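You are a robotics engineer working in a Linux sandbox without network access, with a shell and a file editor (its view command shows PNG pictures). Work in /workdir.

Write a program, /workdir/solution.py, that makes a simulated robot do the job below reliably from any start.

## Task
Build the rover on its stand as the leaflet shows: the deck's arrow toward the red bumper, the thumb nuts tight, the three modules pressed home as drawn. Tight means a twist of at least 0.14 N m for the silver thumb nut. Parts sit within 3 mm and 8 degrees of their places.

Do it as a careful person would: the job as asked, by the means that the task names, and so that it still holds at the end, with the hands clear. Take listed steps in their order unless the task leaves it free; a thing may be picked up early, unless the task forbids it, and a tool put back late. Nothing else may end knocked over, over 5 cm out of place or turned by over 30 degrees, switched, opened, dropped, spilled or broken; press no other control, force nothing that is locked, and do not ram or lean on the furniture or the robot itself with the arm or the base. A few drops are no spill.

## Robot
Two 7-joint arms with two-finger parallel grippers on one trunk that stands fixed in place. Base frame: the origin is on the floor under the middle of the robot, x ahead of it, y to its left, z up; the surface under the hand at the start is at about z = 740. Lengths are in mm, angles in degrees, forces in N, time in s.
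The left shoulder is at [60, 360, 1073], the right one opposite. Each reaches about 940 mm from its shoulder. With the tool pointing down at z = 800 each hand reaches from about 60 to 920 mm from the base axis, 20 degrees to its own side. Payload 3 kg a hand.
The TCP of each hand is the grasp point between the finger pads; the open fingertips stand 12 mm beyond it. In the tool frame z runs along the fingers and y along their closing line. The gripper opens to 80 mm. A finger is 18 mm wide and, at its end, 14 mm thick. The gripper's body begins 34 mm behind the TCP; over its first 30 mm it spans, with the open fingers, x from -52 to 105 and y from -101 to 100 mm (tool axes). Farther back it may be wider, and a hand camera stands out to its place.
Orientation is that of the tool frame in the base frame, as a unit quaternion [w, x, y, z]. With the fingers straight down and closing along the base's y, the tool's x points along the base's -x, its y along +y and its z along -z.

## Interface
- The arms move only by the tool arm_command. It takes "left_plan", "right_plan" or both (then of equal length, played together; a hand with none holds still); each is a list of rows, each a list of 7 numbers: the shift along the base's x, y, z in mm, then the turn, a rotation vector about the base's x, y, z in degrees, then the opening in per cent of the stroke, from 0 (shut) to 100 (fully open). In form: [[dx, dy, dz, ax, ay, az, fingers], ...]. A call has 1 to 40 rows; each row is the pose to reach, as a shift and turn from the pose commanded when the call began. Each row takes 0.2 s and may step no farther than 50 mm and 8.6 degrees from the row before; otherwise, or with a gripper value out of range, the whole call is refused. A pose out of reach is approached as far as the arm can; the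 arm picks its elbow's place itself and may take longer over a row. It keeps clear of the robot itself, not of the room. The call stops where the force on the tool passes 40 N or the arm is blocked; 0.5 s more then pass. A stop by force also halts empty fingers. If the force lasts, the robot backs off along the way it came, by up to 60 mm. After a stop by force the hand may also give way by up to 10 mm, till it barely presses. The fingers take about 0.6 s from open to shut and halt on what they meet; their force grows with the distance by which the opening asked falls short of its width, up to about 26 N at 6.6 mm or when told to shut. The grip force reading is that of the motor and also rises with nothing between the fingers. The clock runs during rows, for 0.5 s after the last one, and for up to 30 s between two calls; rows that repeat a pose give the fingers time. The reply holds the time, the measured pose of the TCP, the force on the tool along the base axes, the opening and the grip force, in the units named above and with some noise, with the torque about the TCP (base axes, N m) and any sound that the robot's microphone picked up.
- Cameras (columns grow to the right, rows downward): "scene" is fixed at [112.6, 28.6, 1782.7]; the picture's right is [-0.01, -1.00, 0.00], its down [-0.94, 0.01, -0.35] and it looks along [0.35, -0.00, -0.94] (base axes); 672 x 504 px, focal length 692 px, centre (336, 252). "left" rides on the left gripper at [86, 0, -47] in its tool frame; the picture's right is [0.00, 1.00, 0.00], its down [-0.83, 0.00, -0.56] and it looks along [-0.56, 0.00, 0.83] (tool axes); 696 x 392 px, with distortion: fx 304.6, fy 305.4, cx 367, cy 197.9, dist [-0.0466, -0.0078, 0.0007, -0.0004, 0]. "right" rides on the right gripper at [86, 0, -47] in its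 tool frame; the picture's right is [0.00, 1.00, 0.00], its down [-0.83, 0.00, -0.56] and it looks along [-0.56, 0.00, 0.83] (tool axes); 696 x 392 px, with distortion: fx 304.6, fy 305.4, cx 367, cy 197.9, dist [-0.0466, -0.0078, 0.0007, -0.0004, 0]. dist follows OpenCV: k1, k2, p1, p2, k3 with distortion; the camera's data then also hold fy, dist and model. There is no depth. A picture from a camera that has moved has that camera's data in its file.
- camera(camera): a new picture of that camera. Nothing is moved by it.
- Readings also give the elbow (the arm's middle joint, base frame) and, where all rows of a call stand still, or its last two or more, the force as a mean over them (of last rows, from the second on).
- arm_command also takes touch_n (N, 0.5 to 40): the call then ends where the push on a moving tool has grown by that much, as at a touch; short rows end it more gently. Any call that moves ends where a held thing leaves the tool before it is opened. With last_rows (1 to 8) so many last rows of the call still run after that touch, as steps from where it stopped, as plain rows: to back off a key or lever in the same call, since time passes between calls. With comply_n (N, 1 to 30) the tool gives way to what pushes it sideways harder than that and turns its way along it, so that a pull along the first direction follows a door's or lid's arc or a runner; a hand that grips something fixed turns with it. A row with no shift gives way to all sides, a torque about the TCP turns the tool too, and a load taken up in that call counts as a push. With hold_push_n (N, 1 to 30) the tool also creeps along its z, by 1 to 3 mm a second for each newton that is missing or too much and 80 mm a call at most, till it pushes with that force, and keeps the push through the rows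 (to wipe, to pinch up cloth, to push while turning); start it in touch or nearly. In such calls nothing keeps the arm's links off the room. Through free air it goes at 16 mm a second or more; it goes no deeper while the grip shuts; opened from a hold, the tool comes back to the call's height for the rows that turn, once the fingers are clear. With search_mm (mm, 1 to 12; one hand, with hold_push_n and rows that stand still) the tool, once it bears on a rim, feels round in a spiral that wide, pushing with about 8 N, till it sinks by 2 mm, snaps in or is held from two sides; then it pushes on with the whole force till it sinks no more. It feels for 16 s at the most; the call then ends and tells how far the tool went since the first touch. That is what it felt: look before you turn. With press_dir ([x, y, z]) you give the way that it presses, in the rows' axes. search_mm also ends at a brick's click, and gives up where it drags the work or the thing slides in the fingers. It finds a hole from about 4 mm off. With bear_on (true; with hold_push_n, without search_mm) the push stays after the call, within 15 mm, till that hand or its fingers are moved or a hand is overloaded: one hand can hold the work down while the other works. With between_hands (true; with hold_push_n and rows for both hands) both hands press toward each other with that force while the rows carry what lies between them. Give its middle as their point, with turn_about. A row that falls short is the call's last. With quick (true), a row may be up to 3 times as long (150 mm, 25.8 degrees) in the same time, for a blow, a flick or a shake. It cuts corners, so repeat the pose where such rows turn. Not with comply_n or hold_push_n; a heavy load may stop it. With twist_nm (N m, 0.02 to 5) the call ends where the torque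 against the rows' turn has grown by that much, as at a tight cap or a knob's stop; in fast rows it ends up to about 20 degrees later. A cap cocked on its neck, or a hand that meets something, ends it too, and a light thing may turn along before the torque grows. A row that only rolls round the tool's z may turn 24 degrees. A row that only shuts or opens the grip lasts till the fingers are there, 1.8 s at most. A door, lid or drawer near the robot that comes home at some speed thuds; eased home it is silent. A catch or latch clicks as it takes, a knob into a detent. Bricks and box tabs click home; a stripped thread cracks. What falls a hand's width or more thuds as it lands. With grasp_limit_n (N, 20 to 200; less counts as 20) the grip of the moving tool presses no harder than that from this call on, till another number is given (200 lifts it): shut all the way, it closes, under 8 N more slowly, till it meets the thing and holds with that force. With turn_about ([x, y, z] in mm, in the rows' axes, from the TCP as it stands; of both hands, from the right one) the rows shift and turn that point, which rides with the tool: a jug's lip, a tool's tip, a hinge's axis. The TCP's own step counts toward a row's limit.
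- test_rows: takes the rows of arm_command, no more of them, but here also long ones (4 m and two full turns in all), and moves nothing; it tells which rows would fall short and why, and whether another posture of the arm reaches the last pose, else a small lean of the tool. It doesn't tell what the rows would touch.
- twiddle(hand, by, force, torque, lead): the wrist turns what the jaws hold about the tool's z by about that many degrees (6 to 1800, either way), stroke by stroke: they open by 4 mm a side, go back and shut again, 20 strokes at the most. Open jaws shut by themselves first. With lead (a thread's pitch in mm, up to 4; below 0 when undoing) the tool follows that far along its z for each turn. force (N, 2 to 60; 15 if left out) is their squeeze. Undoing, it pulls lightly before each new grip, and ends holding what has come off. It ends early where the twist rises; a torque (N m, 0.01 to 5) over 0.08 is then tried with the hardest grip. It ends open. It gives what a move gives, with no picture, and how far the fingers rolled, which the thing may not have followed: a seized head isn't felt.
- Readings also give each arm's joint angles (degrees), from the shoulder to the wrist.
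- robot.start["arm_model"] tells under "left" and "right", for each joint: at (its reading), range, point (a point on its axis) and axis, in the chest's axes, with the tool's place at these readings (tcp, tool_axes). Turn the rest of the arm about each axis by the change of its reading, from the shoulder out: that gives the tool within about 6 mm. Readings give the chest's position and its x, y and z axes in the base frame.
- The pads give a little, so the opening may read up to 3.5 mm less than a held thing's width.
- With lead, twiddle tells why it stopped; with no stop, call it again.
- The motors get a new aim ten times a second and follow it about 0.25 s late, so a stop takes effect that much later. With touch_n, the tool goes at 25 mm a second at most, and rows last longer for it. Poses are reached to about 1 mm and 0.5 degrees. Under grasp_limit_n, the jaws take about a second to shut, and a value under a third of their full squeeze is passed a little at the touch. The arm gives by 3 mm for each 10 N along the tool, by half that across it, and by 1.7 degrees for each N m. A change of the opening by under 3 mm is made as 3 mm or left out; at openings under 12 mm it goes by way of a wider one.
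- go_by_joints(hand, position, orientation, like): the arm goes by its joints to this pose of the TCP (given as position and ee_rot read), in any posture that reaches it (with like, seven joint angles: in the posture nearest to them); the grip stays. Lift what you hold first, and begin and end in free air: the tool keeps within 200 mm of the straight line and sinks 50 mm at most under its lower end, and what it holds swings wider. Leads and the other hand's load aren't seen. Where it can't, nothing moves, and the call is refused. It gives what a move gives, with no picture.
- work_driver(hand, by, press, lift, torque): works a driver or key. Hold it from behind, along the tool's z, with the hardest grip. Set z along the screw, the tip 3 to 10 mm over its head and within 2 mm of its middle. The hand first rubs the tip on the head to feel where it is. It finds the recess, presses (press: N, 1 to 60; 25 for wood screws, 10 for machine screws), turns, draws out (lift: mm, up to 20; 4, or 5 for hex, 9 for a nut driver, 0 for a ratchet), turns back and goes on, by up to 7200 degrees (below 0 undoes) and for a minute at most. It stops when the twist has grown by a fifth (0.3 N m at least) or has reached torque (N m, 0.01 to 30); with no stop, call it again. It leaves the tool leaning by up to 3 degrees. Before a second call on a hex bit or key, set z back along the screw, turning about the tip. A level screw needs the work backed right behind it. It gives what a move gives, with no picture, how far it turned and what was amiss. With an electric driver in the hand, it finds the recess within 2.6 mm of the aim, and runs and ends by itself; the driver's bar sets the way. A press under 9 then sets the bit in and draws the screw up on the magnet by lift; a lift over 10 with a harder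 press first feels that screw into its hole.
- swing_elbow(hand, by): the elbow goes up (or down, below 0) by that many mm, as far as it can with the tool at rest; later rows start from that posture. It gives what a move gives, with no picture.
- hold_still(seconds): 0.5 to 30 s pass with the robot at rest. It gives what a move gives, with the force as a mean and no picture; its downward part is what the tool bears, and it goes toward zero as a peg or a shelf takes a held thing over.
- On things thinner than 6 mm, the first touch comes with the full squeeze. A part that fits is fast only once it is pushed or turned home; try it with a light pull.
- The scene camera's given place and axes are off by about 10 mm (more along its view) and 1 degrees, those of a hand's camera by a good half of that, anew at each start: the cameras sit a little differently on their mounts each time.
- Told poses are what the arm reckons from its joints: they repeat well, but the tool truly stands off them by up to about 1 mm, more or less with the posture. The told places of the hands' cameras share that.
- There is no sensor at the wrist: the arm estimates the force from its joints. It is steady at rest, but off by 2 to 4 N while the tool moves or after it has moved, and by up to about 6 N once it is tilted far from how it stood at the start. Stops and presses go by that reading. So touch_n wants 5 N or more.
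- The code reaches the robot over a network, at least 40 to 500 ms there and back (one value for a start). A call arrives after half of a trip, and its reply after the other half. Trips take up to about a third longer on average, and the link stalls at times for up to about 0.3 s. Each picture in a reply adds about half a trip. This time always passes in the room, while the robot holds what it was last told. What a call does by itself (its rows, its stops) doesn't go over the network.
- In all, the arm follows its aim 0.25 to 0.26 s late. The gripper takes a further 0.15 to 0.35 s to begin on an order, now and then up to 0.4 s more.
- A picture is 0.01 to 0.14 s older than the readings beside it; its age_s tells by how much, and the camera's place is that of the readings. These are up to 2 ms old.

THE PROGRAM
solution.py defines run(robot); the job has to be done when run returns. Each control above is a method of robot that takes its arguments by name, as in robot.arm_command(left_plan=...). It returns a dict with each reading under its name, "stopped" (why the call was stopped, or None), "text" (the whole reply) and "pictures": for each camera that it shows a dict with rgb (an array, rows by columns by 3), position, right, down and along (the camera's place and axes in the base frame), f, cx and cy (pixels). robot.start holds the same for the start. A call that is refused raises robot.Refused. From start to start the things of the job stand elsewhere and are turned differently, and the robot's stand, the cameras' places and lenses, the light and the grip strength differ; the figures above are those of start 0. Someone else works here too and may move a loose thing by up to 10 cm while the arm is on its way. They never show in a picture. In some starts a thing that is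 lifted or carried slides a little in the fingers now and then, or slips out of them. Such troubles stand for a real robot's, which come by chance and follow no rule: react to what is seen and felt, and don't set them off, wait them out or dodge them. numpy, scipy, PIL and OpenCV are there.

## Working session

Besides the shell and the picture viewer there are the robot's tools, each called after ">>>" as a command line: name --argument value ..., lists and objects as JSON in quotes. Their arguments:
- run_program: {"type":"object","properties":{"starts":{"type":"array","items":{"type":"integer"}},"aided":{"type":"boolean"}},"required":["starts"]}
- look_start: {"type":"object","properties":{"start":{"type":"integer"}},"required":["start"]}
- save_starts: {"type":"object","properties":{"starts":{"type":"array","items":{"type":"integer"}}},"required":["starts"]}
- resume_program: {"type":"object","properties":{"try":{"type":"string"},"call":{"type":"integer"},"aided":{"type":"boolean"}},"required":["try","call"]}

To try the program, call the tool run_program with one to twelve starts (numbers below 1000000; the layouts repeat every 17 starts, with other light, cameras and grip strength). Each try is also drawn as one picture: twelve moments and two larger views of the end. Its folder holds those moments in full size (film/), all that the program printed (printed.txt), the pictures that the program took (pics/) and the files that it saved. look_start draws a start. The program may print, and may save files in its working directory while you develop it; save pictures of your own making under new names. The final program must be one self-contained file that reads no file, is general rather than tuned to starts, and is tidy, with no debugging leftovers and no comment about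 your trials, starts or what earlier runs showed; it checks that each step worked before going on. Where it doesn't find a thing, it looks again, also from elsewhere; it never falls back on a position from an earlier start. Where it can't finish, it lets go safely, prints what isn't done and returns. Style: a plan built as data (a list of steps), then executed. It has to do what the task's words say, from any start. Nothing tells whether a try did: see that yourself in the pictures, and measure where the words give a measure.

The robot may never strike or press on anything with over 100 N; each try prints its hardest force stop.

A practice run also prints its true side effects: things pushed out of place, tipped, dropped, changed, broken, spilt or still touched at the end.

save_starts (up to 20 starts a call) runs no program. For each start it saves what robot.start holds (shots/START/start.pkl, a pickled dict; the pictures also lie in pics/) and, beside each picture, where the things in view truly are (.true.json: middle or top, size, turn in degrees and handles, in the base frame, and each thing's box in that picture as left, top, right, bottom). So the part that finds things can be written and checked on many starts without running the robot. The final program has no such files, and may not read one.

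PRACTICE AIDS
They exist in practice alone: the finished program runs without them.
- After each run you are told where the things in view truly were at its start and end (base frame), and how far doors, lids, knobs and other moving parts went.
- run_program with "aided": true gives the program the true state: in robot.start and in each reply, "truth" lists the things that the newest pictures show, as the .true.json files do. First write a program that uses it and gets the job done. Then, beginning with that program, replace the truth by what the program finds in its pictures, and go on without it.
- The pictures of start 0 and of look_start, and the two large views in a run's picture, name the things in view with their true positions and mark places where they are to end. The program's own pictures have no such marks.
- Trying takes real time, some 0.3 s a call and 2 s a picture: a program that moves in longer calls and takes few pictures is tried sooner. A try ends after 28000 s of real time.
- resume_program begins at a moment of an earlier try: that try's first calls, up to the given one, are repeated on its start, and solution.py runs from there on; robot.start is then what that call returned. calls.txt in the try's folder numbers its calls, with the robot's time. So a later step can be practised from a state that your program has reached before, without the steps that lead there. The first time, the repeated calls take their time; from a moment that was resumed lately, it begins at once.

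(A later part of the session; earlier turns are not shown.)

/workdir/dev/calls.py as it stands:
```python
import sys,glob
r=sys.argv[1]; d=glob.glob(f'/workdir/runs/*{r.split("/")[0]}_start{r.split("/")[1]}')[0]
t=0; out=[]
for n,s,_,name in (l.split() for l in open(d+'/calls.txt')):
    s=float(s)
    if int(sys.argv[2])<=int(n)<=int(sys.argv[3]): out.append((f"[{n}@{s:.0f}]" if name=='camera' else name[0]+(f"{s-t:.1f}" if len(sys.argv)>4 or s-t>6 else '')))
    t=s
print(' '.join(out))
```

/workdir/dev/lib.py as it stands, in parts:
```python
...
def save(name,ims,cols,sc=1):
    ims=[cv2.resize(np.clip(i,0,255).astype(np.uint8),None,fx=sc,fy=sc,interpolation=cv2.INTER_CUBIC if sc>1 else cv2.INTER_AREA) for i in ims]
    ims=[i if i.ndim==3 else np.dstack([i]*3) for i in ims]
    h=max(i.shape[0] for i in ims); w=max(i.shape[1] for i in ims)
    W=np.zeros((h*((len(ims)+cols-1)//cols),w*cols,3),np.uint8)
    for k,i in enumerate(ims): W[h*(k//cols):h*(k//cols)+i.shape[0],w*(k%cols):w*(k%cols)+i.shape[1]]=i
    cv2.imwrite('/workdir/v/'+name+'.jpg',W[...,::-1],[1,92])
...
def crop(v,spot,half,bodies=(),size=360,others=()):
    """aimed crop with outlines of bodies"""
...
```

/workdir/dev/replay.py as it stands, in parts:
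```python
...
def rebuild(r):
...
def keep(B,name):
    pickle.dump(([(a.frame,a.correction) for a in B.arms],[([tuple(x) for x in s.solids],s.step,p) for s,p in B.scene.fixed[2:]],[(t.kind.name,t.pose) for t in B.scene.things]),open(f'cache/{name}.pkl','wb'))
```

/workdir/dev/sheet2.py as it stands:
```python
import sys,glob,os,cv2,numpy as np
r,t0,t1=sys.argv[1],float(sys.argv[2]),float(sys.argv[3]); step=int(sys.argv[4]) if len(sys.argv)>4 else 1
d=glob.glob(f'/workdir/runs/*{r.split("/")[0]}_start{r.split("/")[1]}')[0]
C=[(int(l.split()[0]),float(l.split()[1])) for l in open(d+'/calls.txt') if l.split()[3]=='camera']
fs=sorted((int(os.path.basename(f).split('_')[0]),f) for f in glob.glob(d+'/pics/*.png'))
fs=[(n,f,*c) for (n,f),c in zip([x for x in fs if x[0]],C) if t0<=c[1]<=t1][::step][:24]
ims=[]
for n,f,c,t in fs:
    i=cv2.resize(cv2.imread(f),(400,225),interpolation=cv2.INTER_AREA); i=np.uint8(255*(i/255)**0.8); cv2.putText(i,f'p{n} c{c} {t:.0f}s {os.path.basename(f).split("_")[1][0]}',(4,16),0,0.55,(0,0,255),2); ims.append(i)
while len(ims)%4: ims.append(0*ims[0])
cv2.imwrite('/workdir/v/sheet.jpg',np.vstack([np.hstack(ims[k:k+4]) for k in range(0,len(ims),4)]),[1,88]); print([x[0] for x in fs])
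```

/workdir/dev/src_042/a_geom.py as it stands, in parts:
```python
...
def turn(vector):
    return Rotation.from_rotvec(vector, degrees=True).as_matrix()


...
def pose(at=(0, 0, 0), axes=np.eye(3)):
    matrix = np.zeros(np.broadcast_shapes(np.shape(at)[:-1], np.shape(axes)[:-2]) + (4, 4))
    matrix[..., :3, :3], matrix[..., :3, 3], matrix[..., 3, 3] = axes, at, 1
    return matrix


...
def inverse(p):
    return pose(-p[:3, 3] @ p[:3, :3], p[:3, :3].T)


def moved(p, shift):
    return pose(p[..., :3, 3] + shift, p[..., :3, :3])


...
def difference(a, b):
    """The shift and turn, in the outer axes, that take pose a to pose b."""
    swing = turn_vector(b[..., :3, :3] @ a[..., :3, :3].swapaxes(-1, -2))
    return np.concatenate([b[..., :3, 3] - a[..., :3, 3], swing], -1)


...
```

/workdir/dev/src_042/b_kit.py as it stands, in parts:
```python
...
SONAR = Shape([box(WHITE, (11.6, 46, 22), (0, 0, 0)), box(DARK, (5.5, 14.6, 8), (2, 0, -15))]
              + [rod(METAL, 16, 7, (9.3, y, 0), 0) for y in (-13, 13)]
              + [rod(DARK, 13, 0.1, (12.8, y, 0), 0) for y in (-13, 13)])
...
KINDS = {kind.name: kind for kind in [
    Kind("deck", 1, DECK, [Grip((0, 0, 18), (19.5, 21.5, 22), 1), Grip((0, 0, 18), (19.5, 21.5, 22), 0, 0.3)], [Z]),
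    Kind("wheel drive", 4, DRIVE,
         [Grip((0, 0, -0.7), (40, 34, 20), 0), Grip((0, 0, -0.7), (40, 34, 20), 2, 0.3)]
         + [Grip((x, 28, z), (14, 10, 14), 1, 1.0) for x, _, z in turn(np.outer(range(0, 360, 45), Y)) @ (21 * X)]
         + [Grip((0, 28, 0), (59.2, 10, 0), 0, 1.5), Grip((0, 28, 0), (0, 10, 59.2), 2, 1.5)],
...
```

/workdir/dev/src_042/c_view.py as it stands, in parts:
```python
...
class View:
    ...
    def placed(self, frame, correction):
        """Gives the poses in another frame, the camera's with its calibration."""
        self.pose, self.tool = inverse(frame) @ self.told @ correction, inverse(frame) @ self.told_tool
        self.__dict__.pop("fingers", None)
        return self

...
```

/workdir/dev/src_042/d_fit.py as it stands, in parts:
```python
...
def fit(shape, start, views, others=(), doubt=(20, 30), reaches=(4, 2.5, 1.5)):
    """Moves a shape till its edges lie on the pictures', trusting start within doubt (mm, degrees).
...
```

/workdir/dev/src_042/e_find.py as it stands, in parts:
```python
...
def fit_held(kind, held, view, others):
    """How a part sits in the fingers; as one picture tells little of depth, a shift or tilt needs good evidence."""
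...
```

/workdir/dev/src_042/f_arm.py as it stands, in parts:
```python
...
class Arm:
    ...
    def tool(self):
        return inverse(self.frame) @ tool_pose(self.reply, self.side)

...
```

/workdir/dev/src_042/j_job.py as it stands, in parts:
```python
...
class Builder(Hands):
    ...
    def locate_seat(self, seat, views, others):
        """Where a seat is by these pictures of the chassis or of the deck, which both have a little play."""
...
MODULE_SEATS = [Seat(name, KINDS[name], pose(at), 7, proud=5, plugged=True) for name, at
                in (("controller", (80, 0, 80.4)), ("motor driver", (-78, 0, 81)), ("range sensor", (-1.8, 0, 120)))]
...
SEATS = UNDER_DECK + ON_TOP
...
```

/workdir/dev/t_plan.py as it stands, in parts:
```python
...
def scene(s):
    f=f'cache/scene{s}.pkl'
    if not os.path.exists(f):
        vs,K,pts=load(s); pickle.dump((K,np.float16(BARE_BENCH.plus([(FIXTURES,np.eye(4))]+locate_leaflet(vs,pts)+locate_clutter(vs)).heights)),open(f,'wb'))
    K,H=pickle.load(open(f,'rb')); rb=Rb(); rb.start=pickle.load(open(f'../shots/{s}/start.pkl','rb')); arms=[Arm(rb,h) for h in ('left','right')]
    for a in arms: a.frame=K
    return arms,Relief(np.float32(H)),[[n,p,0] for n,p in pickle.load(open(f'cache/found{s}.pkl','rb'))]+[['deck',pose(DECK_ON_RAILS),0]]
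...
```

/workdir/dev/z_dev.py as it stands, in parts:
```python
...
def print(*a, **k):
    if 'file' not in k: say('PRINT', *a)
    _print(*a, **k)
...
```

```bash
cd /workdir/dev; python calls.py 42/858 1050 1200; python sheet2.py 42/858 1690 1845; python - <<'EOF'
import cv2,glob,numpy as np,os
d='/workdir/runs/042_start858'
C=[(int(l.split()[0]),float(l.split()[1])) for l in open(d+'/calls.txt') if l.split()[3]=='camera']
fs=sorted((int(os.path.basename(f).split('_')[0]),f) for f in glob.glob(d+'/pics/*.png'))
fs=[(n,f,*c) for (n,f),c in zip([x for x in fs if x[0]],C) if 1075<=c[0]<=1172][-8:]
ims=[]
for n,f,c,t in fs:
    i=cv2.resize(cv2.imread(f)[100:392,260:480],None,fx=1.8,fy=1.8,interpolation=cv2.INTER_CUBIC); i=np.uint8(255*(i/255)**0.6); cv2.putText(i,f'p{n} c{c}',(4,16),0,0.55,(0,0,255),2); ims.append(i)
while len(ims)%4: ims.append(0*ims[0])
cv2.imwrite('/workdir/v/t.jpg',np.vstack([np.hstack(ims[k:k+4]) for k in range(0,len(ims),4)]),[1,90])
EOF
```

```text
g a h [1053@1671] a a a a a a g a h [1063@1690] a a a g h [1069@1703] g h [1072@1707] a a a a a a g a h [1082@1726] a h [1085@1728] a a a a a a a a a a a a a h [1100@1744] a a a a a a a a a a a a a a a h [1117@1761] a a a a a a a a a a a a a a a h [1134@1778] a a a a a a a a a a a a a h [1149@1793] a a a a a a a a a a a a a a a a a h [1168@1812] a h [1171@1815] a a a a a a a a a a a a a a a a a a a a a a a a h [1197@1842] a g h
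[1124, 1130, 1133, 1143, 1146, 1162, 1179, 1196, 1211, 1230, 1233, 1260]
```

View /workdir/v/t.jpg

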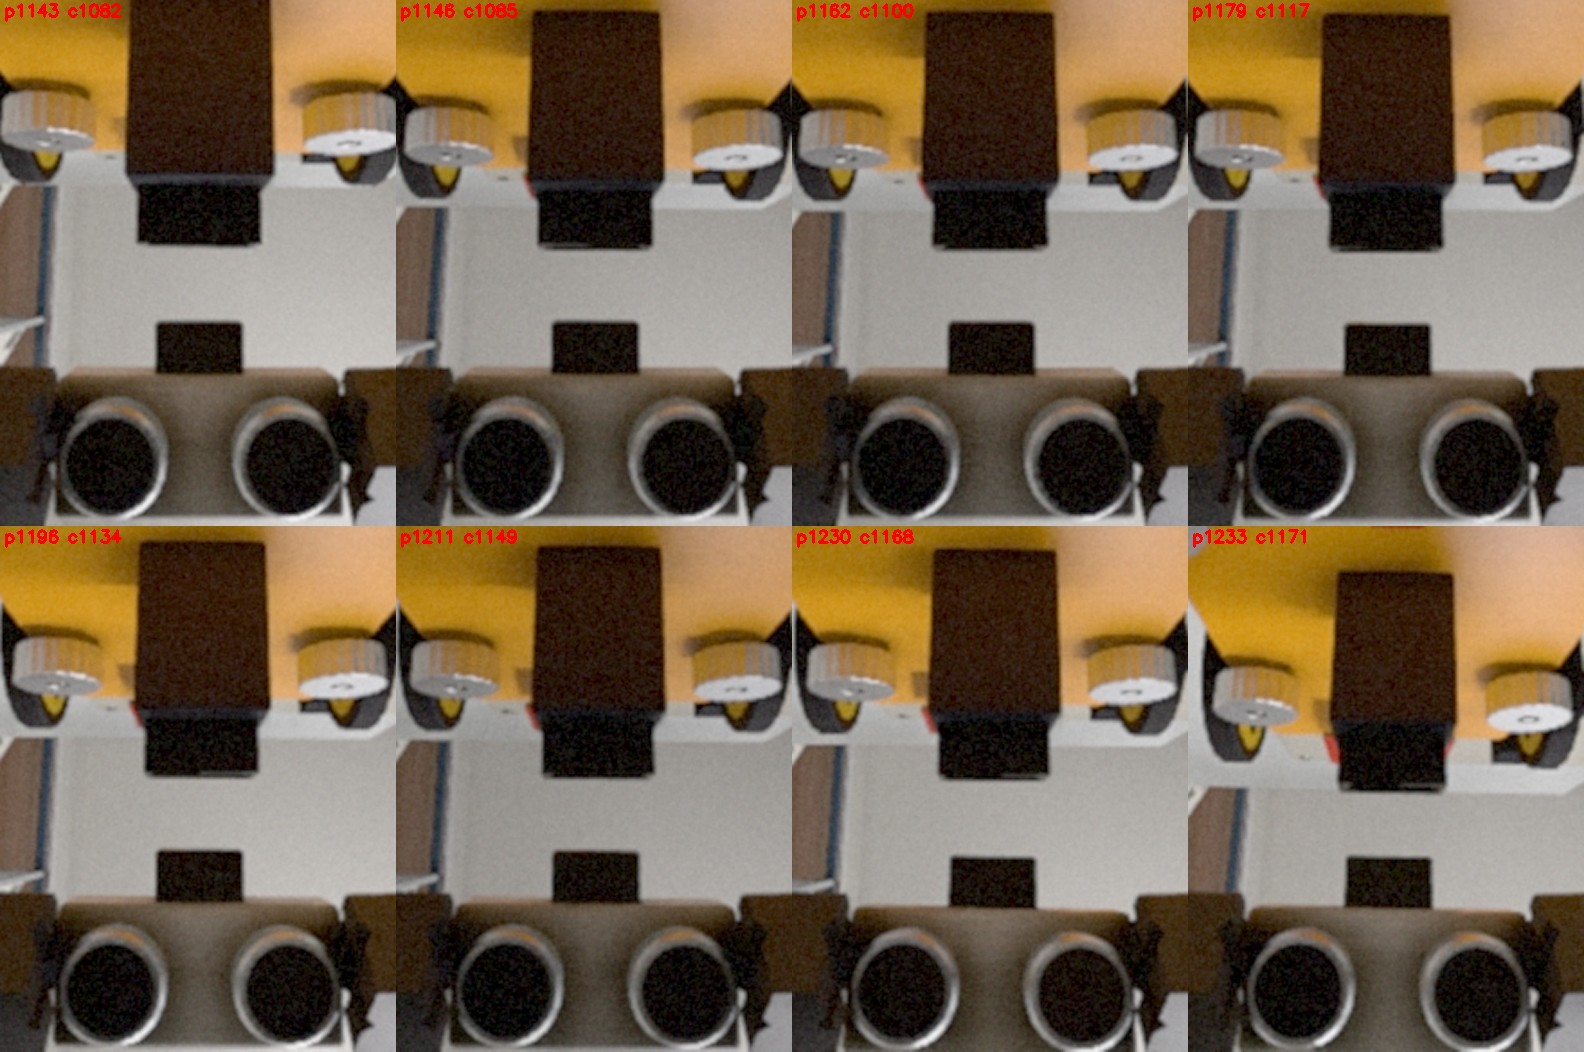

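```bash
cd /workdir/dev; cat > /tmp/t858.py <<'EOF'
from replay import *
import lib
B=rebuild('42/858'); keep(B,'k858')
k=KINDS['range sensor']; seat=MODULE_SEATS[2]
F=B.scene.fixed+[(s.kind.shape,s.pose) for s in SEATS[:-1]]
arm=B.arms[1]; v=B.v(1143,45.5); held=inverse(v.tool)@moved(seat.pose,19*Z); print('held0',held); ims=[]
pickle.dump((arm.correction,arm.frame),open('cache/a858.pkl','wb'))
for n in (1143,1146,1162,1179,1196,1211,1230,1233):
    v=B.v(n,45.5); tool=v.tool.copy(); others=[(s,inverse(tool)@w) for s,w in F]
    home=B.locate_seat(seat,[v],F+[(SONAR,tool@held)])
    v.placed(v.told_tool,arm.correction)
    held=fit_held(k,held,v,others)
    print(n,'seat',difference(seat.pose,home),'program',difference(moved(home,19*Z),tool@held),round(fit(SONAR,held,[v],others,(.01,.01),(2,))[1],2))
    R=[]
    for dx in (-6,-3,0,3,6):
        for ry in (-8,0,8):
            p,sh=fit(SONAR,held@pose(dx*X,turn(ry*Y)),[v],others,(5,1,5,3,10,1),(8,5,3,2,1.5)); R.append((sh,p))
    R.sort(key=lambda r:-r[0])
    for sh,p in R[:2]: print('     free',round(sh,2),difference(moved(home,19*Z),tool@p))
    if n in(1146,1233): ims+=[crop(v,held[:3,3],32,[(SONAR,p)],500) for p in (held,R[0][1])]
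save('t',ims,2)
EOF
PYTHONPATH=.:$PYTHONPATH python /tmp/t858.py
```

```text
held0 [[ 0.71  0.   -0.71 -2.79]
 [-0.   -1.   -0.    0.15]
 [-0.71  0.   -0.71  3.53]
 [ 0.    0.    0.    1.  ]]
1143 seat [ 0.2   0.21  0.32  0.   -0.    0.  ] program [-0.6  -0.16 -0.72 -0.05  0.2   0.  ] 0.41
     free 0.7 [-5.15 -0.21  0.11  0.31  2.64 -0.35]
     free 0.68 [-4.52 -0.16  0.03  0.37  3.05 -0.45]
1146 seat [ 0.19  0.3   0.31  0.   -0.    0.01] program [-0.39 -0.23 -0.02  0.16 -0.32  0.09] 0.73
     free 0.73 [-0.54 -0.24  0.    0.18 -0.18  0.06]
     free 0.71 [-0.65 -0.25  0.01  0.15 -0.32  0.05]
1162 seat [0.08 0.35 0.39 0.   0.   0.  ] program [-0.49 -0.08 -0.07 -0.24 -0.73 -0.01] 0.68
     free 0.72 [-1.29 -0.11  0.02 -0.27 -1.31 -0.03]
     free 0.71 [-1.43 -0.12  0.03 -0.28 -1.43 -0.01]
1179 seat [ 0.19  0.41  0.39  0.   -0.    0.  ] program [ 0.26 -0.18 -0.02 -0.07 -0.19  0.12] 0.67
     free 0.76 [-0.32 -0.29  0.15 -0.07  0.91  0.09]
     free 0.76 [-0.53 -0.31  0.17 -0.06  0.81  0.05]
1196 seat [ 0.17  0.34  0.43  0.   -0.    0.  ] program [ 0.81  0.38  0.22  0.16 -0.14 -0.32] 0.68
     free 0.79 [ 0.02  0.3   0.34  0.04  0.31 -0.27]
     free 0.77 [-0.09  0.24  0.36  0.04  0.37 -0.26]
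1211 seat [ 0.18  0.35  0.31 -0.   -0.    0.  ] program [ 2.17  0.6   0.38  0.03 -0.29 -0.22] 0.63
     free 0.76 [ 0.79  0.29  0.56 -0.2   0.27 -0.12]
     free 0.76 [ 0.43  0.23  0.63 -0.26  0.38  0.01]
1230 seat [ 0.28  0.58  0.18  0.   -0.    0.01] program [ 1.79  0.33  1.5  -0.76  5.18  0.28] 0.71
     free 0.74 [ 1.7   0.29  1.51 -0.88  5.35  0.28]
     free 0.74 [-1.27  0.2   1.8  -0.75  4.56  0.14]
1233 seat [ 0.32  0.4   0.29 -0.   -0.    0.01] program [ 2.    0.21  0.09  0.19 -0.04 -0.26] 0.69
     free 0.72 [ 2.15  0.2   0.09  0.08  0.07 -0.18]
     free 0.72 [-1.01  0.14  0.11  0.12 -0.65 -0.44]
```

View /workdir/v/t.jpg

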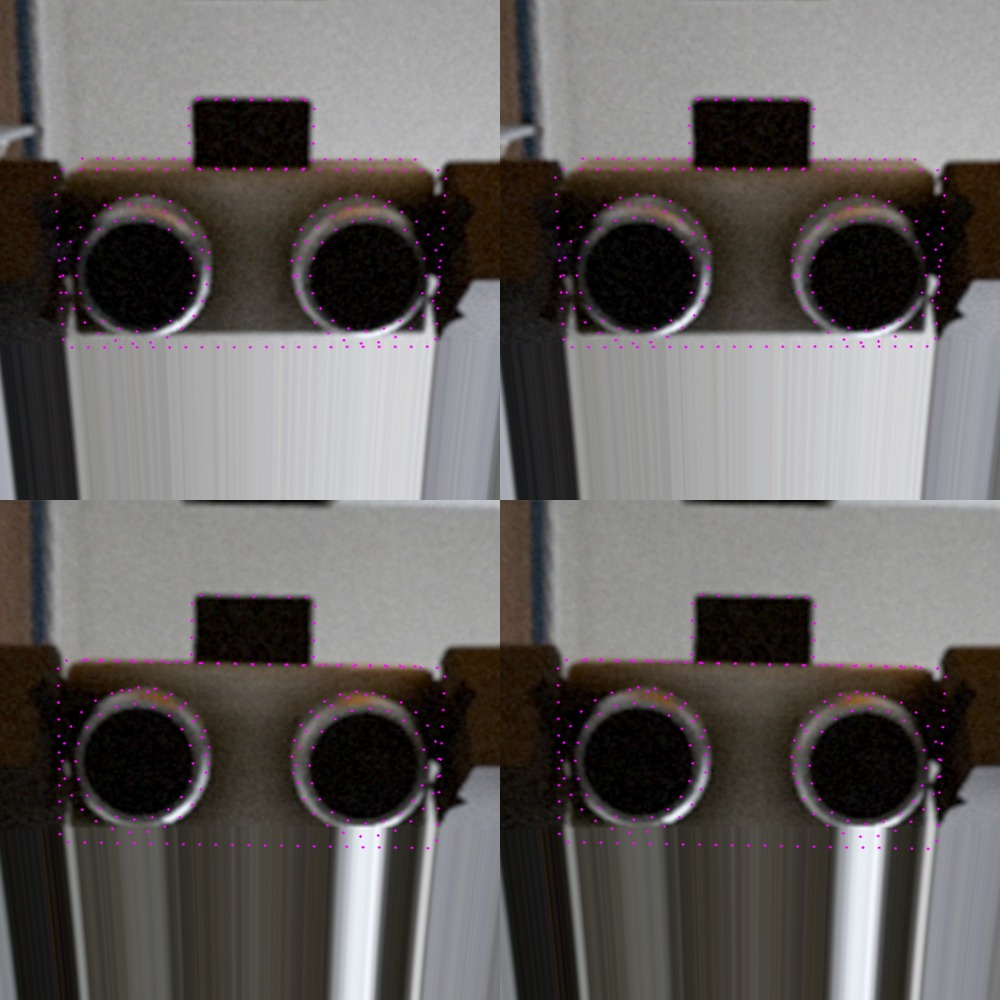

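```bash
cd /workdir; md5sum solution.py; cat dev/src_042/*.py | md5sum; cat dev/src/*.py | md5sum; wc -l dev/src/*.py; ls dev | head -100
```

```text
61fad1ebd11f31cd95b661899388c04f  solution.py
61fad1ebd11f31cd95b661899388c04f  -
61fad1ebd11f31cd95b661899388c04f  -
   267 dev/src/a_geom.py
   152 dev/src/b_kit.py
   187 dev/src/c_view.py
    59 dev/src/d_fit.py
   387 dev/src/e_find.py
   212 dev/src/f_arm.py
   327 dev/src/g_plan.py
   129 dev/src/h_scene.py
   264 dev/src/i_hands.py
   518 dev/src/j_job.py
  2502 total
F
L
build.sh
cache
cal0.py
cal_l.pkl
cal_r.pkl
calls.py
dry.py
e1.py
e2.py
e3.py
ed.py
ends.py
fitdev.py
geo.py
heldstat.py
lib.py
liftstat.py
lint.py
m1.py
m2.py
m3.py
pushes.py
pushplot.py
replay.py
sheet.py
sheet2.py
show.py
slidstat.py
sm.sh
solution_018dev.py
src
src_014
src_015
src_018
src_024
src_026
src_028
src_031
src_032
src_039
src_042
t1.py
t2.py
t3.py
t4.py
t_343.py
t_514.py
t_acc.py
t_board.py
t_box.py
t_cal.py
t_con.py
t_fin.py
t_find.py
t_flip.py
t_flip2.py
t_foot.py
t_foot2.py
t_foot3.py
t_foot4.py
t_foot5.py
t_foot6.py
t_foot7.py
t_foot8.py
t_foot9.py
t_graze.py
t_graze2.py
t_hold.py
t_kit.py
t_label.py
t_leaf.py
t_lev.py
t_lev2.py
t_list.py
t_near.py
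t_off.py
t_ortho.py
t_out.py
t_over.py
t_perch.py
t_perch2.py
t_perch3.py
t_perch4.py
t_piv.py
t_plan.py
t_scene.py
t_see.py
t_slid.py
t_sonar.py
t_sonar2.py
t_sonar3.py
t_spots.py
t_tmp.py
t_way.py
t_wedge.py
t_why.py
tilts.py
tr.py
```

```bash
cd /workdir/dev; cat src/h_scene.py
```

```text
# ---------------------------------------------------------------- what lies where

class Thing:
    """One part: where and how well it was last seen, how often it was set aside, its seat, and if it is fast there."""

    def __init__(self, kind, where, sure=1.0):
        self.kind, self.pose, self.sure = kind, where, sure
        self.stopovers, self.seat, self.fast = 0, None, False

    @property
    def body(self):
        return self.kind.shape, self.pose

    @property
    def spot(self):
        return outward(self.pose, self.kind.shape.middle)

    def lies_on(self, other):
        plumb_line = self.spot - np.outer(range(0, 30, 2), Z)
        return other is not self and other.kind.shape.distance(inward(other.pose, plumb_line)).min() < 0


class Scene:
    """The fixed bodies on the table, the parts that have been found, and leads: where to look for the others."""

    def __init__(self, surroundings=()):
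        self.things, self.leads, self.once_lost, self.shunned = [], [], [], []
        self.surround(surroundings)

    def surround(self, surroundings):
        self.fixed, self.reliefs = [(FIXTURES, np.eye(4)), (RAILS, np.eye(4)), *surroundings], {}
        self.ground = Relief(BARE_BENCH.layers, self.shunned).plus(self.fixed)

    def leave_behind(self, shift):
        """Shifts all that isn't on the work board, as the frame goes along with the board."""
        self.surround([(shape, shift @ where) for shape, where in self.fixed[2:]])
        for thing in self.things:
            if BARE_BENCH.at(thing.spot) < 1:
                thing.pose = shift @ thing.pose

    def bodies(self, but=None):
        return self.fixed + [thing.body for thing in self.things if thing is not but]

    def relief(self, but=None):
        bodies = self.bodies(but)[len(self.fixed):]
        key = np.array([where for _, where in bodies]).tobytes()
        if key not in self.reliefs:
            self.reliefs = dict([*self.reliefs.items(), (key, self.ground.plus(bodies))][-2:])
        return self.reliefs[key]

    def loose(self, kind):
        return [thing for thing in self.things if thing.kind is kind and thing.seat is None]

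    def seated(self, seat):
        return next((thing for thing in self.things if thing.seat is seat), None)

    def missing(self):
        return [kind for kind in KINDS.values() if sum(thing.kind is kind for thing in self.things) < kind.count]

    def near(self, points, within, but):
        """The parts near some points, the nearest first, that haven't been set aside often."""
        gaps = {thing: thing.kind.shape.distance(inward(thing.pose, points)).min()
                for thing in self.things if thing is not but and thing.stopovers < 3}
        return [thing for thing in sorted(gaps, key=gaps.get) if gaps[thing] < within]

    def obstacles(self, seat):
        """The loose parts that lie on the rover, on a part for a seat, or where that part is to be."""
        return [thing for thing in self.things if thing.seat is None and (
            np.all(abs(thing.spot - (0, 0, PLATE_TOP + 100)) < (125, 60, 100))
            or any(map(thing.lies_on, self.loose(seat.kind)))
            or seat.kind.shape.distance(inward(seat.pose, outward(thing.pose, thing.kind.skin))).min() < 3)]

    def lose(self, thing):
        self.things.remove(thing)
        self.once_lost.append(thing)
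        self.leads.insert(0, (thing.spot, 130))

    def regain(self, views):
        """Takes back the missing parts that these pictures show, however faintly, where they were lost."""
        for thing in self.once_lost:
            if thing.kind in self.missing() and thing not in self.things and self.distance(thing.spot) > 9:
                finding = confirm(thing.kind, thing.pose, views, self.bodies())
                if finding and plausible(finding):
                    thing.pose, thing.sure = finding.pose, merit(finding)
                    self.things.append(thing)

    def distance(self, spot):
        """How far a spot is from the nearest known part."""
        return min([thing.kind.shape.distance(inward(thing.pose, [spot]))[0] for thing in self.things], default=np.inf)

    def explain(self, spots, views, any_kind=False):
        """Looks for parts at spots; where a kind then has one too many, its least sure goes. Gives the spots left."""
        for spot in list(spots):
            if self.missing() and self.distance(spot) > 9:
                kinds = [kind for kind in KINDS.values() if kind in self.missing() or any_kind and self.loose(kind)]
                finding = identify(spot, kinds, views, self.bodies(), self.relief())
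                if finding:
                    surplus = finding.kind not in self.missing()
                    self.things.append(Thing(finding.kind, finding.pose, merit(finding)))
                    if surplus:
                        weakest = min(self.loose(finding.kind), key=lambda thing: thing.sure)
                        self.things.remove(weakest)
                        spots = [weakest.spot] + spots
        return [spot for spot in spots if self.distance(spot) > 9]

    def explain_tops(self, views):
        """Looks for the missing parts on top of the chassis and the deck."""
        for spot in perched_spots(views, self.bodies())[:8]:
            finding = self.missing() and identify(spot, self.missing(), views, self.bodies(), self.relief())
            if finding:
                thing = Thing(finding.kind, finding.pose, merit(finding))
                if length(thing.spot - spot) < thing.kind.shape.radius + 5 and thing.spot[2] > spot[2] - 20:
                    self.things.append(thing)

    def update(self, views, centre=0 * X, radius=1000):
        """Checks the loose parts round a place against new pictures, and looks there for those that are missing."""
        for thing in [thing for thing in self.things if thing.seat is None and length(thing.spot - centre) < radius]:
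            finding = confirm(thing.kind, thing.pose, views, self.bodies(thing))
            if finding and credible(finding):
                thing.pose, thing.sure = finding.pose, merit(finding)
            elif finding:
                self.things.remove(thing)
                self.leads.append((thing.spot, 40))
        spots = self.explain(odd_spots(views, self.bodies(), centre, radius)[:50], views)
        spots = self.explain(self.explain(spots[:5], views, any_kind=True), views)
        self.regain(views)
        self.leads = [(spot, 40) for spot in spots[:3]] + self.leads if self.missing() else []
```

```bash
cd /workdir/dev; cat src/i_hands.py
```

```text
# ---------------------------------------------------------------- moving, looking, taking and leaving

# Where each hand looks on its own side of the table: x, y, and the camera's yaw and lean.
SURVEY = [(150, -60, -70, 5), (380, -30, -60, 10), (360, -140, 0, 28), (200, -140, 0, 12), (50, -140, 0, 28),
          (20, 0, 80, -12), (180, -130, 90, 10), (330, 20, 100, 10), (370, 90, 160, 28), (210, 90, 180, 16),
          (50, 100, 180, 28), (230, -60, 170, 48)]
NEAR = (150, 190, 240)
# The most that the wrist reads under the weight of a part, the reading's error included.
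HEAVIEST_PART = 7
# From this y on, a load is well away from the table's near edge.
INLAND = -115


def hand_points(arm, tools):
    """Points on the hand and its load, for each tool pose."""
    points = [carried(tools, PALM_SHELL), finger_points(tools, arm.reading("opening"))]
    return np.concatenate(points + ([carried(tools @ arm.held, arm.load.kind.skin)] if arm.load else []), 1)


class Hands:
    """The two arms at the table, of which one works at a time."""

    def __init__(self, robot):
        self.arms, self.scene, self.working = [Arm(robot, "left"), Arm(robot, "right")], None, None
        self.refused = robot.Refused

    def rest_pose(self, arm):
        return inverse(arm.frame) @ pose((400, 400 * arm.outside, 1200), tool_axes(0))

    def lookout(self, arm, ahead=520, aside=220):
        return inverse(arm.frame) @ pose((ahead, aside * arm.outside, 1120), tool_axes(0, 18))

    def by_turn(self):
        """The arms, the one at work first."""
        return sorted(self.arms, key=lambda arm: arm is not self.working)

    def nearer_arm(self, spot):
        return max(self.arms, key=lambda arm: arm.outside * outward(arm.frame, spot)[1] + 160 * (arm is self.working))

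    def retire(self):
        if self.working:
            self.travel(self.working, self.rest_pose(self.working))
        self.working = None

    def travel(self, arm, goal, opening=None):
        """Takes the hand up, across and down to a pose, as low as is clear of everything; the jaws are set aloft."""
        if arm is not self.working:
            self.retire()
            self.working = arm
        relief, shares = self.scene.relief(arm.load).wider[15], np.linspace(0, 1, 30)[:, None]
        near = abs(arm.posture(goal) - arm.reading("joint angles")).max() < 12
        for rise in range(0, 260, 12):
            level = min(arm.aim[2, 3], goal[2, 3]) + rise
            first, last = (moved(end, max(level - end[2, 3], 0) * Z) for end in (arm.aim, goal))
            if near:
                way = stepped(first, shares * difference(first, last))
            else:
                joints = arm.reading("joint angles") + (arm.posture(first) - arm.posture(arm.aim) + 180) % 360 - 180
                way = inverse(arm.frame) @ arm.linkage.forward(joints + shares * (arm.posture(last) - joints))[0]
            if headroom(relief, hand_points(arm, way)).min() > (6 if near else 24):
                break
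        free = apart(arm.aim, first)[0] < 1 or arm.slide(first, 25 if arm.load else 35)
        free = free and (arm.slide(last, 20) if near else arm.cross(last))
        if free and opening is not None:
            arm.set_jaws(opening)
        if not (free and (apart(last, goal)[0] < 1 or arm.slide(goal, 14))):
            raise arm.stoppage()

    def way_inland(self, arm, tool):
        """Tool poses that take the load from near the table's edge in over the mat, as low as is clear."""
        short = INLAND - outward(tool @ arm.held, arm.load.kind.shape.middle)[1]
        relief, shares = self.scene.relief(arm.load).wider[6], np.linspace(0, 1, 10)
        for rise, far, aside in itertools.product(range(0, 41, 10), (short, 0.7 * short), (0, -0.7, 0.7)):
            way = moved(tool, rise * Z + np.outer(shares, far * (Y + aside * X) + 10 * Z))
            if far > 15 and headroom(relief, hand_points(arm, way)).min() > 8 and np.isfinite(arm.strain(way).max()):
                return [way[0]] * bool(rise) + [way[-1]]
        return []

    def carry(self, arm, goal):
        """Takes the load to a pose; near the table's edge it is kept low, so that it wouldn't fall off."""
        leaving, (over, *arriving) = self.way_inland(arm, arm.aim), self.way_inland(arm, goal)[::-1] + [goal]
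        if not all(arm.slide(tool, 20) for tool in leaving):
            raise arm.stoppage()
        self.travel(arm, over)
        if not all(arm.slide(tool, 20) for tool in arriving):
            raise arm.stoppage()

    def observe(self, arm, spot, eyes=(), then=None, fars=NEAR, but=None):
        """A picture of a spot from where nothing hides it, and from another side than the given eyes."""
        tools = np.array([arm.viewpoint(spot, far, tool_axes(yaw, lean))
                          for far in fars for yaw in range(0, 360, 15) for lean in (-16, 0, 14, 28)])
        relief, sights = self.scene.relief(but), arm.eyes(tools) - spot
        costs = arm.strain(tools) + length(sights) / 60 + 3 * ramp(angle(sights, Z), 32, 60)
        costs += 20 * ramp(headroom(relief.wider[15], hand_points(arm, tools)), 25, 10)
        for shift in 8 * directions(6) * (1, 1, 0):
            costs += 0.6 * (clearance(relief, spot + shift + np.linspace(0.08, 0.9, 40)[:, None] * sights[:, None]) < 0)
        for eye in eyes:
            costs += 3 * ramp(angle(sights, eye - spot), 50, 10)
        postures = arm.linkage.solve(arm.frame @ tools)[0]
        costs += abs(postures - (arm.reading("joint angles") if then is None else arm.posture(then))).max(1) / 150
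        if np.isinf(costs.min()):
            raise Setback(f"the {arm.side} hand can't get a look at the place")
        self.travel(arm, tools[costs.argmin()])
        return arm.look()

    def look_round(self, spot, count, fars, but=None):
        arm, views = self.nearer_arm(spot), []
        arm.set_jaws(STROKE)
        for _ in range(count):
            views.append(self.observe(arm, spot, [view.eye for view in views], fars=fars, but=but))
        return views

    def sweep(self, arm, turned=0):
        """Pictures of one hand's side of the table."""
        views = []
        for x, y, yaw, lean in SURVEY:
            spot, leans = np.array([-arm.outside * x, y, 15]), lean + np.array([0, -8, 8, -16, 16, -28, 28])
            tools = np.array([arm.viewpoint(spot, 230, tool_axes(90 - arm.outside * yaw + turned + more, tilt))
                              for more in (0, 25, -25) for tilt in leans])
            clear = headroom(self.scene.relief().wider[15], hand_points(arm, tools)) > 25
            for tool in tools[clear & (arm.strain(tools) < 1.5)][:1]:
                self.travel(arm, tool)
                arm.set_jaws(STROKE)
                views.append(arm.look())
        return views

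    def refind(self, thing, views):
        """Corrects a part's pose from new pictures; one that isn't there any more is struck off."""
        kind, others, relief = thing.kind, self.scene.bodies(thing), self.scene.relief(thing)
        finding = confirm(kind, thing.pose, views, others)
        if not (finding and credible(finding) and finding.share > 0.62):
            finding = identify(thing.spot, [kind], views, others, relief) or finding
        lenient = kind.round or thing in self.scene.once_lost
        if not (finding and (credible(finding) or lenient and plausible(finding))):
            self.scene.lose(thing)
            raise Setback(f"the {kind.name} isn't where it was")
        thing.pose = likest(kind, thing.pose, at_rest(finding, views, others, relief).pose)

    def take(self, thing, transfer):
        """Looks at a part from two sides, grasps it as planned and lifts it."""
        arm, kind, planned, (_, tool, opening) = transfer.arm, thing.kind, thing.pose, transfer.pick
        ready = backed_off(tool, 50)
        views = [self.observe(arm, thing.spot, [arm.eyes(ready)], ready, but=thing)]
        arm.set_jaws(opening)
        self.travel(arm, ready)
        self.refind(thing, views + [arm.look()])
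        shifts = np.array(list(itertools.product((0, -1, 1, -2, 2), (0, -0.8, 0.8), (0, -0.7, -1.4, -2.1))))
        tools = thing.pose @ inverse(planned) @ tool @ pose(shifts)
        relief = self.scene.relief(thing)
        costs = crowding(relief, tools, opening) + pinching(relief, tools, transfer.width) + 0.6 * length(shifts)
        mm, degrees = apart(planned, thing.pose)
        if mm > 8 or degrees > 12 or np.isinf(costs.min()):
            raise Setback(f"the {kind.name} lies otherwise than it seemed")
        tool = tools[costs.argmin()]
        self.scene.shunned.append(tool)
        if not (arm.settle(backed_off(tool, 20), 0.7) and arm.settle(tool, 0.5, touch_n=14)):
            raise Setback(f"the fingers met something beside the {kind.name}", thing.spot)
        arm.load = thing
        width = arm.grip()
        arm.held = moved(transfer.held, inward(arm.tool, tools[0, :3, 3]) * (1, 0, 1))
        if not -3.6 < width - transfer.width < 1.5:
            self.let_go(arm, opening)
            raise Setback(f"the jaws missed the {kind.name}", thing.spot)
        self.lift(arm, way_out(kind, thing.pose, tool, width, relief), opening)
        self.scene.shunned.pop()

    def lift(self, arm, shift, opening):
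        """Draws the load out and up, and weighs it on the way: where more than the part comes along, it is put back."""
        thing, start, out = arm.load, arm.aim, moved(arm.aim, shift)
        for poses in (moved(start, np.array([0.3 * shift, 0.6 * shift, shift, shift + 5 * Z])),
                      moved(out, np.outer((12, 20), Z))):
            if not arm.play(poses):
                raise Setback(f"the {thing.kind.name} didn't come up", thing.spot)
            if arm.reading("wrist_force")[2] < -HEAVIEST_PART:
                arm.slide(out, 3)
                arm.slide(start, 3)
                self.let_go(arm, opening)
                raise Setback(f"something came up with the {thing.kind.name}", thing.spot)

    def let_go(self, arm, opening):
        """Opens the jaws and draws them back."""
        if arm.load:
            arm.load.pose, arm.load = arm.tool @ arm.held, None
        arm.set_jaws(opening)
        arm.play([backed_off(arm.aim, back) for back in (3, 8, 16, 27, 40, 50)])

    def study_load(self, arm):
        """Takes a picture and corrects from it how the load sits in the fingers."""
        view, kind = arm.look(), arm.load.kind
        if view.opening < 4:
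            raise Setback(f"the {kind.name} has slipped out")
        others = [(shape, inverse(view.tool) @ where) for shape, where in self.scene.bodies(arm.load)]
        view.placed(view.told_tool, arm.correction)
        arm.held = fit_held(kind, arm.held, view, others)
        return view.placed(arm.frame, arm.correction)

    def set_down(self, arm, put):
        """Stands the load on the bench, with the tool about as planned."""
        self.carry(arm, moved(put.tool, 22 * Z))
        self.study_load(arm)
        thing, relief = arm.load, self.scene.relief(arm.load)
        down = min(headroom(relief, outward(arm.aim @ arm.held, thing.kind.skin)) + 0.6,
                   headroom(relief, finger_points(arm.aim[None], put.opening))[0] - 0.5)
        arm.slide(moved(arm.aim, -down * Z), 5, touch_n=12)
        self.let_go(arm, put.opening)
        thing.pose = toppled(thing.kind, thing.pose, relief)

    def set_aside(self, arm):
        """Leaves the load, as it is held now, at a free place or else where it came from."""
        kind, relief = arm.load.kind, self.scene.relief(arm.load)
        stops = [(number, stop) for number, rest in enumerate(kind.steady_rests)
                 for stop in stops_for(kind, rest, arm.tool[:3, 3], relief, 40)]
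        dislikes, stops = map(np.array, zip(*stops, (8, arm.load.pose)))
        tools = moved(stops @ inverse(arm.held), np.array([0, 2, 5, 9, 16])[:, None, None] * Z)
        costs = slant(-tools[..., 2, 2]) + np.arange(5)[:, None] ** 1.5 + dislikes
        reach, = best_reaches(relief, [arm], tools.reshape(1, -1, 4, 4), arm.reading("opening")[None],
                              costs.reshape(1, -1))
        if np.isinf(reach.cost[0]):
            raise Setback(f"there is no place to set the {kind.name} down")
        self.set_down(arm, Reach(*(column[0] for column in reach)))

    def drag(self, thing):
        """Drags a part that no hand can grasp into the open, under the fingertips; tells whether there was a way."""
        way = best_drag(thing.kind, thing.pose, self.scene.relief(thing), self.by_turn())
        if way:
            _, arm, tool, opening, shift = way
            self.travel(arm, backed_off(tool, 50), opening)
            self.scene.shunned.append(tool)
            if arm.settle(moved(tool, 3.5 * Z), 0.7, touch_n=10):
                arm.sink(tool[2, 3] - 2, 1.2)
                arm.slide(moved(arm.aim, shift), 4, touch_n=14)
                thing.pose = moved(thing.pose, shift)
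            arm.slide(moved(arm.tool, 4 * Z), 4)
            self.let_go(arm, opening)
        return bool(way)

    def recover(self):
        """After a setback: brings the working hand into free air, with nothing in it."""
        arm = self.working
        if not arm:
            return
        arm.pause(1.5)
        if arm.load and arm.reading("opening") < 4:
            arm.load.pose = lowered(arm.load.kind, arm.tool @ arm.held, self.scene.relief(arm.load))
            self.scene.lose(arm.load)
            arm.load = None
        if arm.load and apart(arm.tool @ arm.held, arm.load.pose)[0] < 5:
            self.let_go(arm, arm.reading("opening") + 6)
        if headroom(self.scene.relief(arm.load).wider[15], hand_points(arm, arm.tool[None]))[0] < 20:
            arm.slide(moved(arm.tool, 45 * Z) if arm.load else backed_off(arm.tool, 35), 8)
        if arm.load:
            self.study_load(arm)
            self.set_aside(arm)

    def withdraw(self):
        """Leaves whatever is held on the bench, and takes the hands away."""
        for _ in range(3):
            try:
                self.recover()
                return self.retire()
            except (Setback, self.refused) as trouble:
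                print(f"take the hands away: {trouble}")
```

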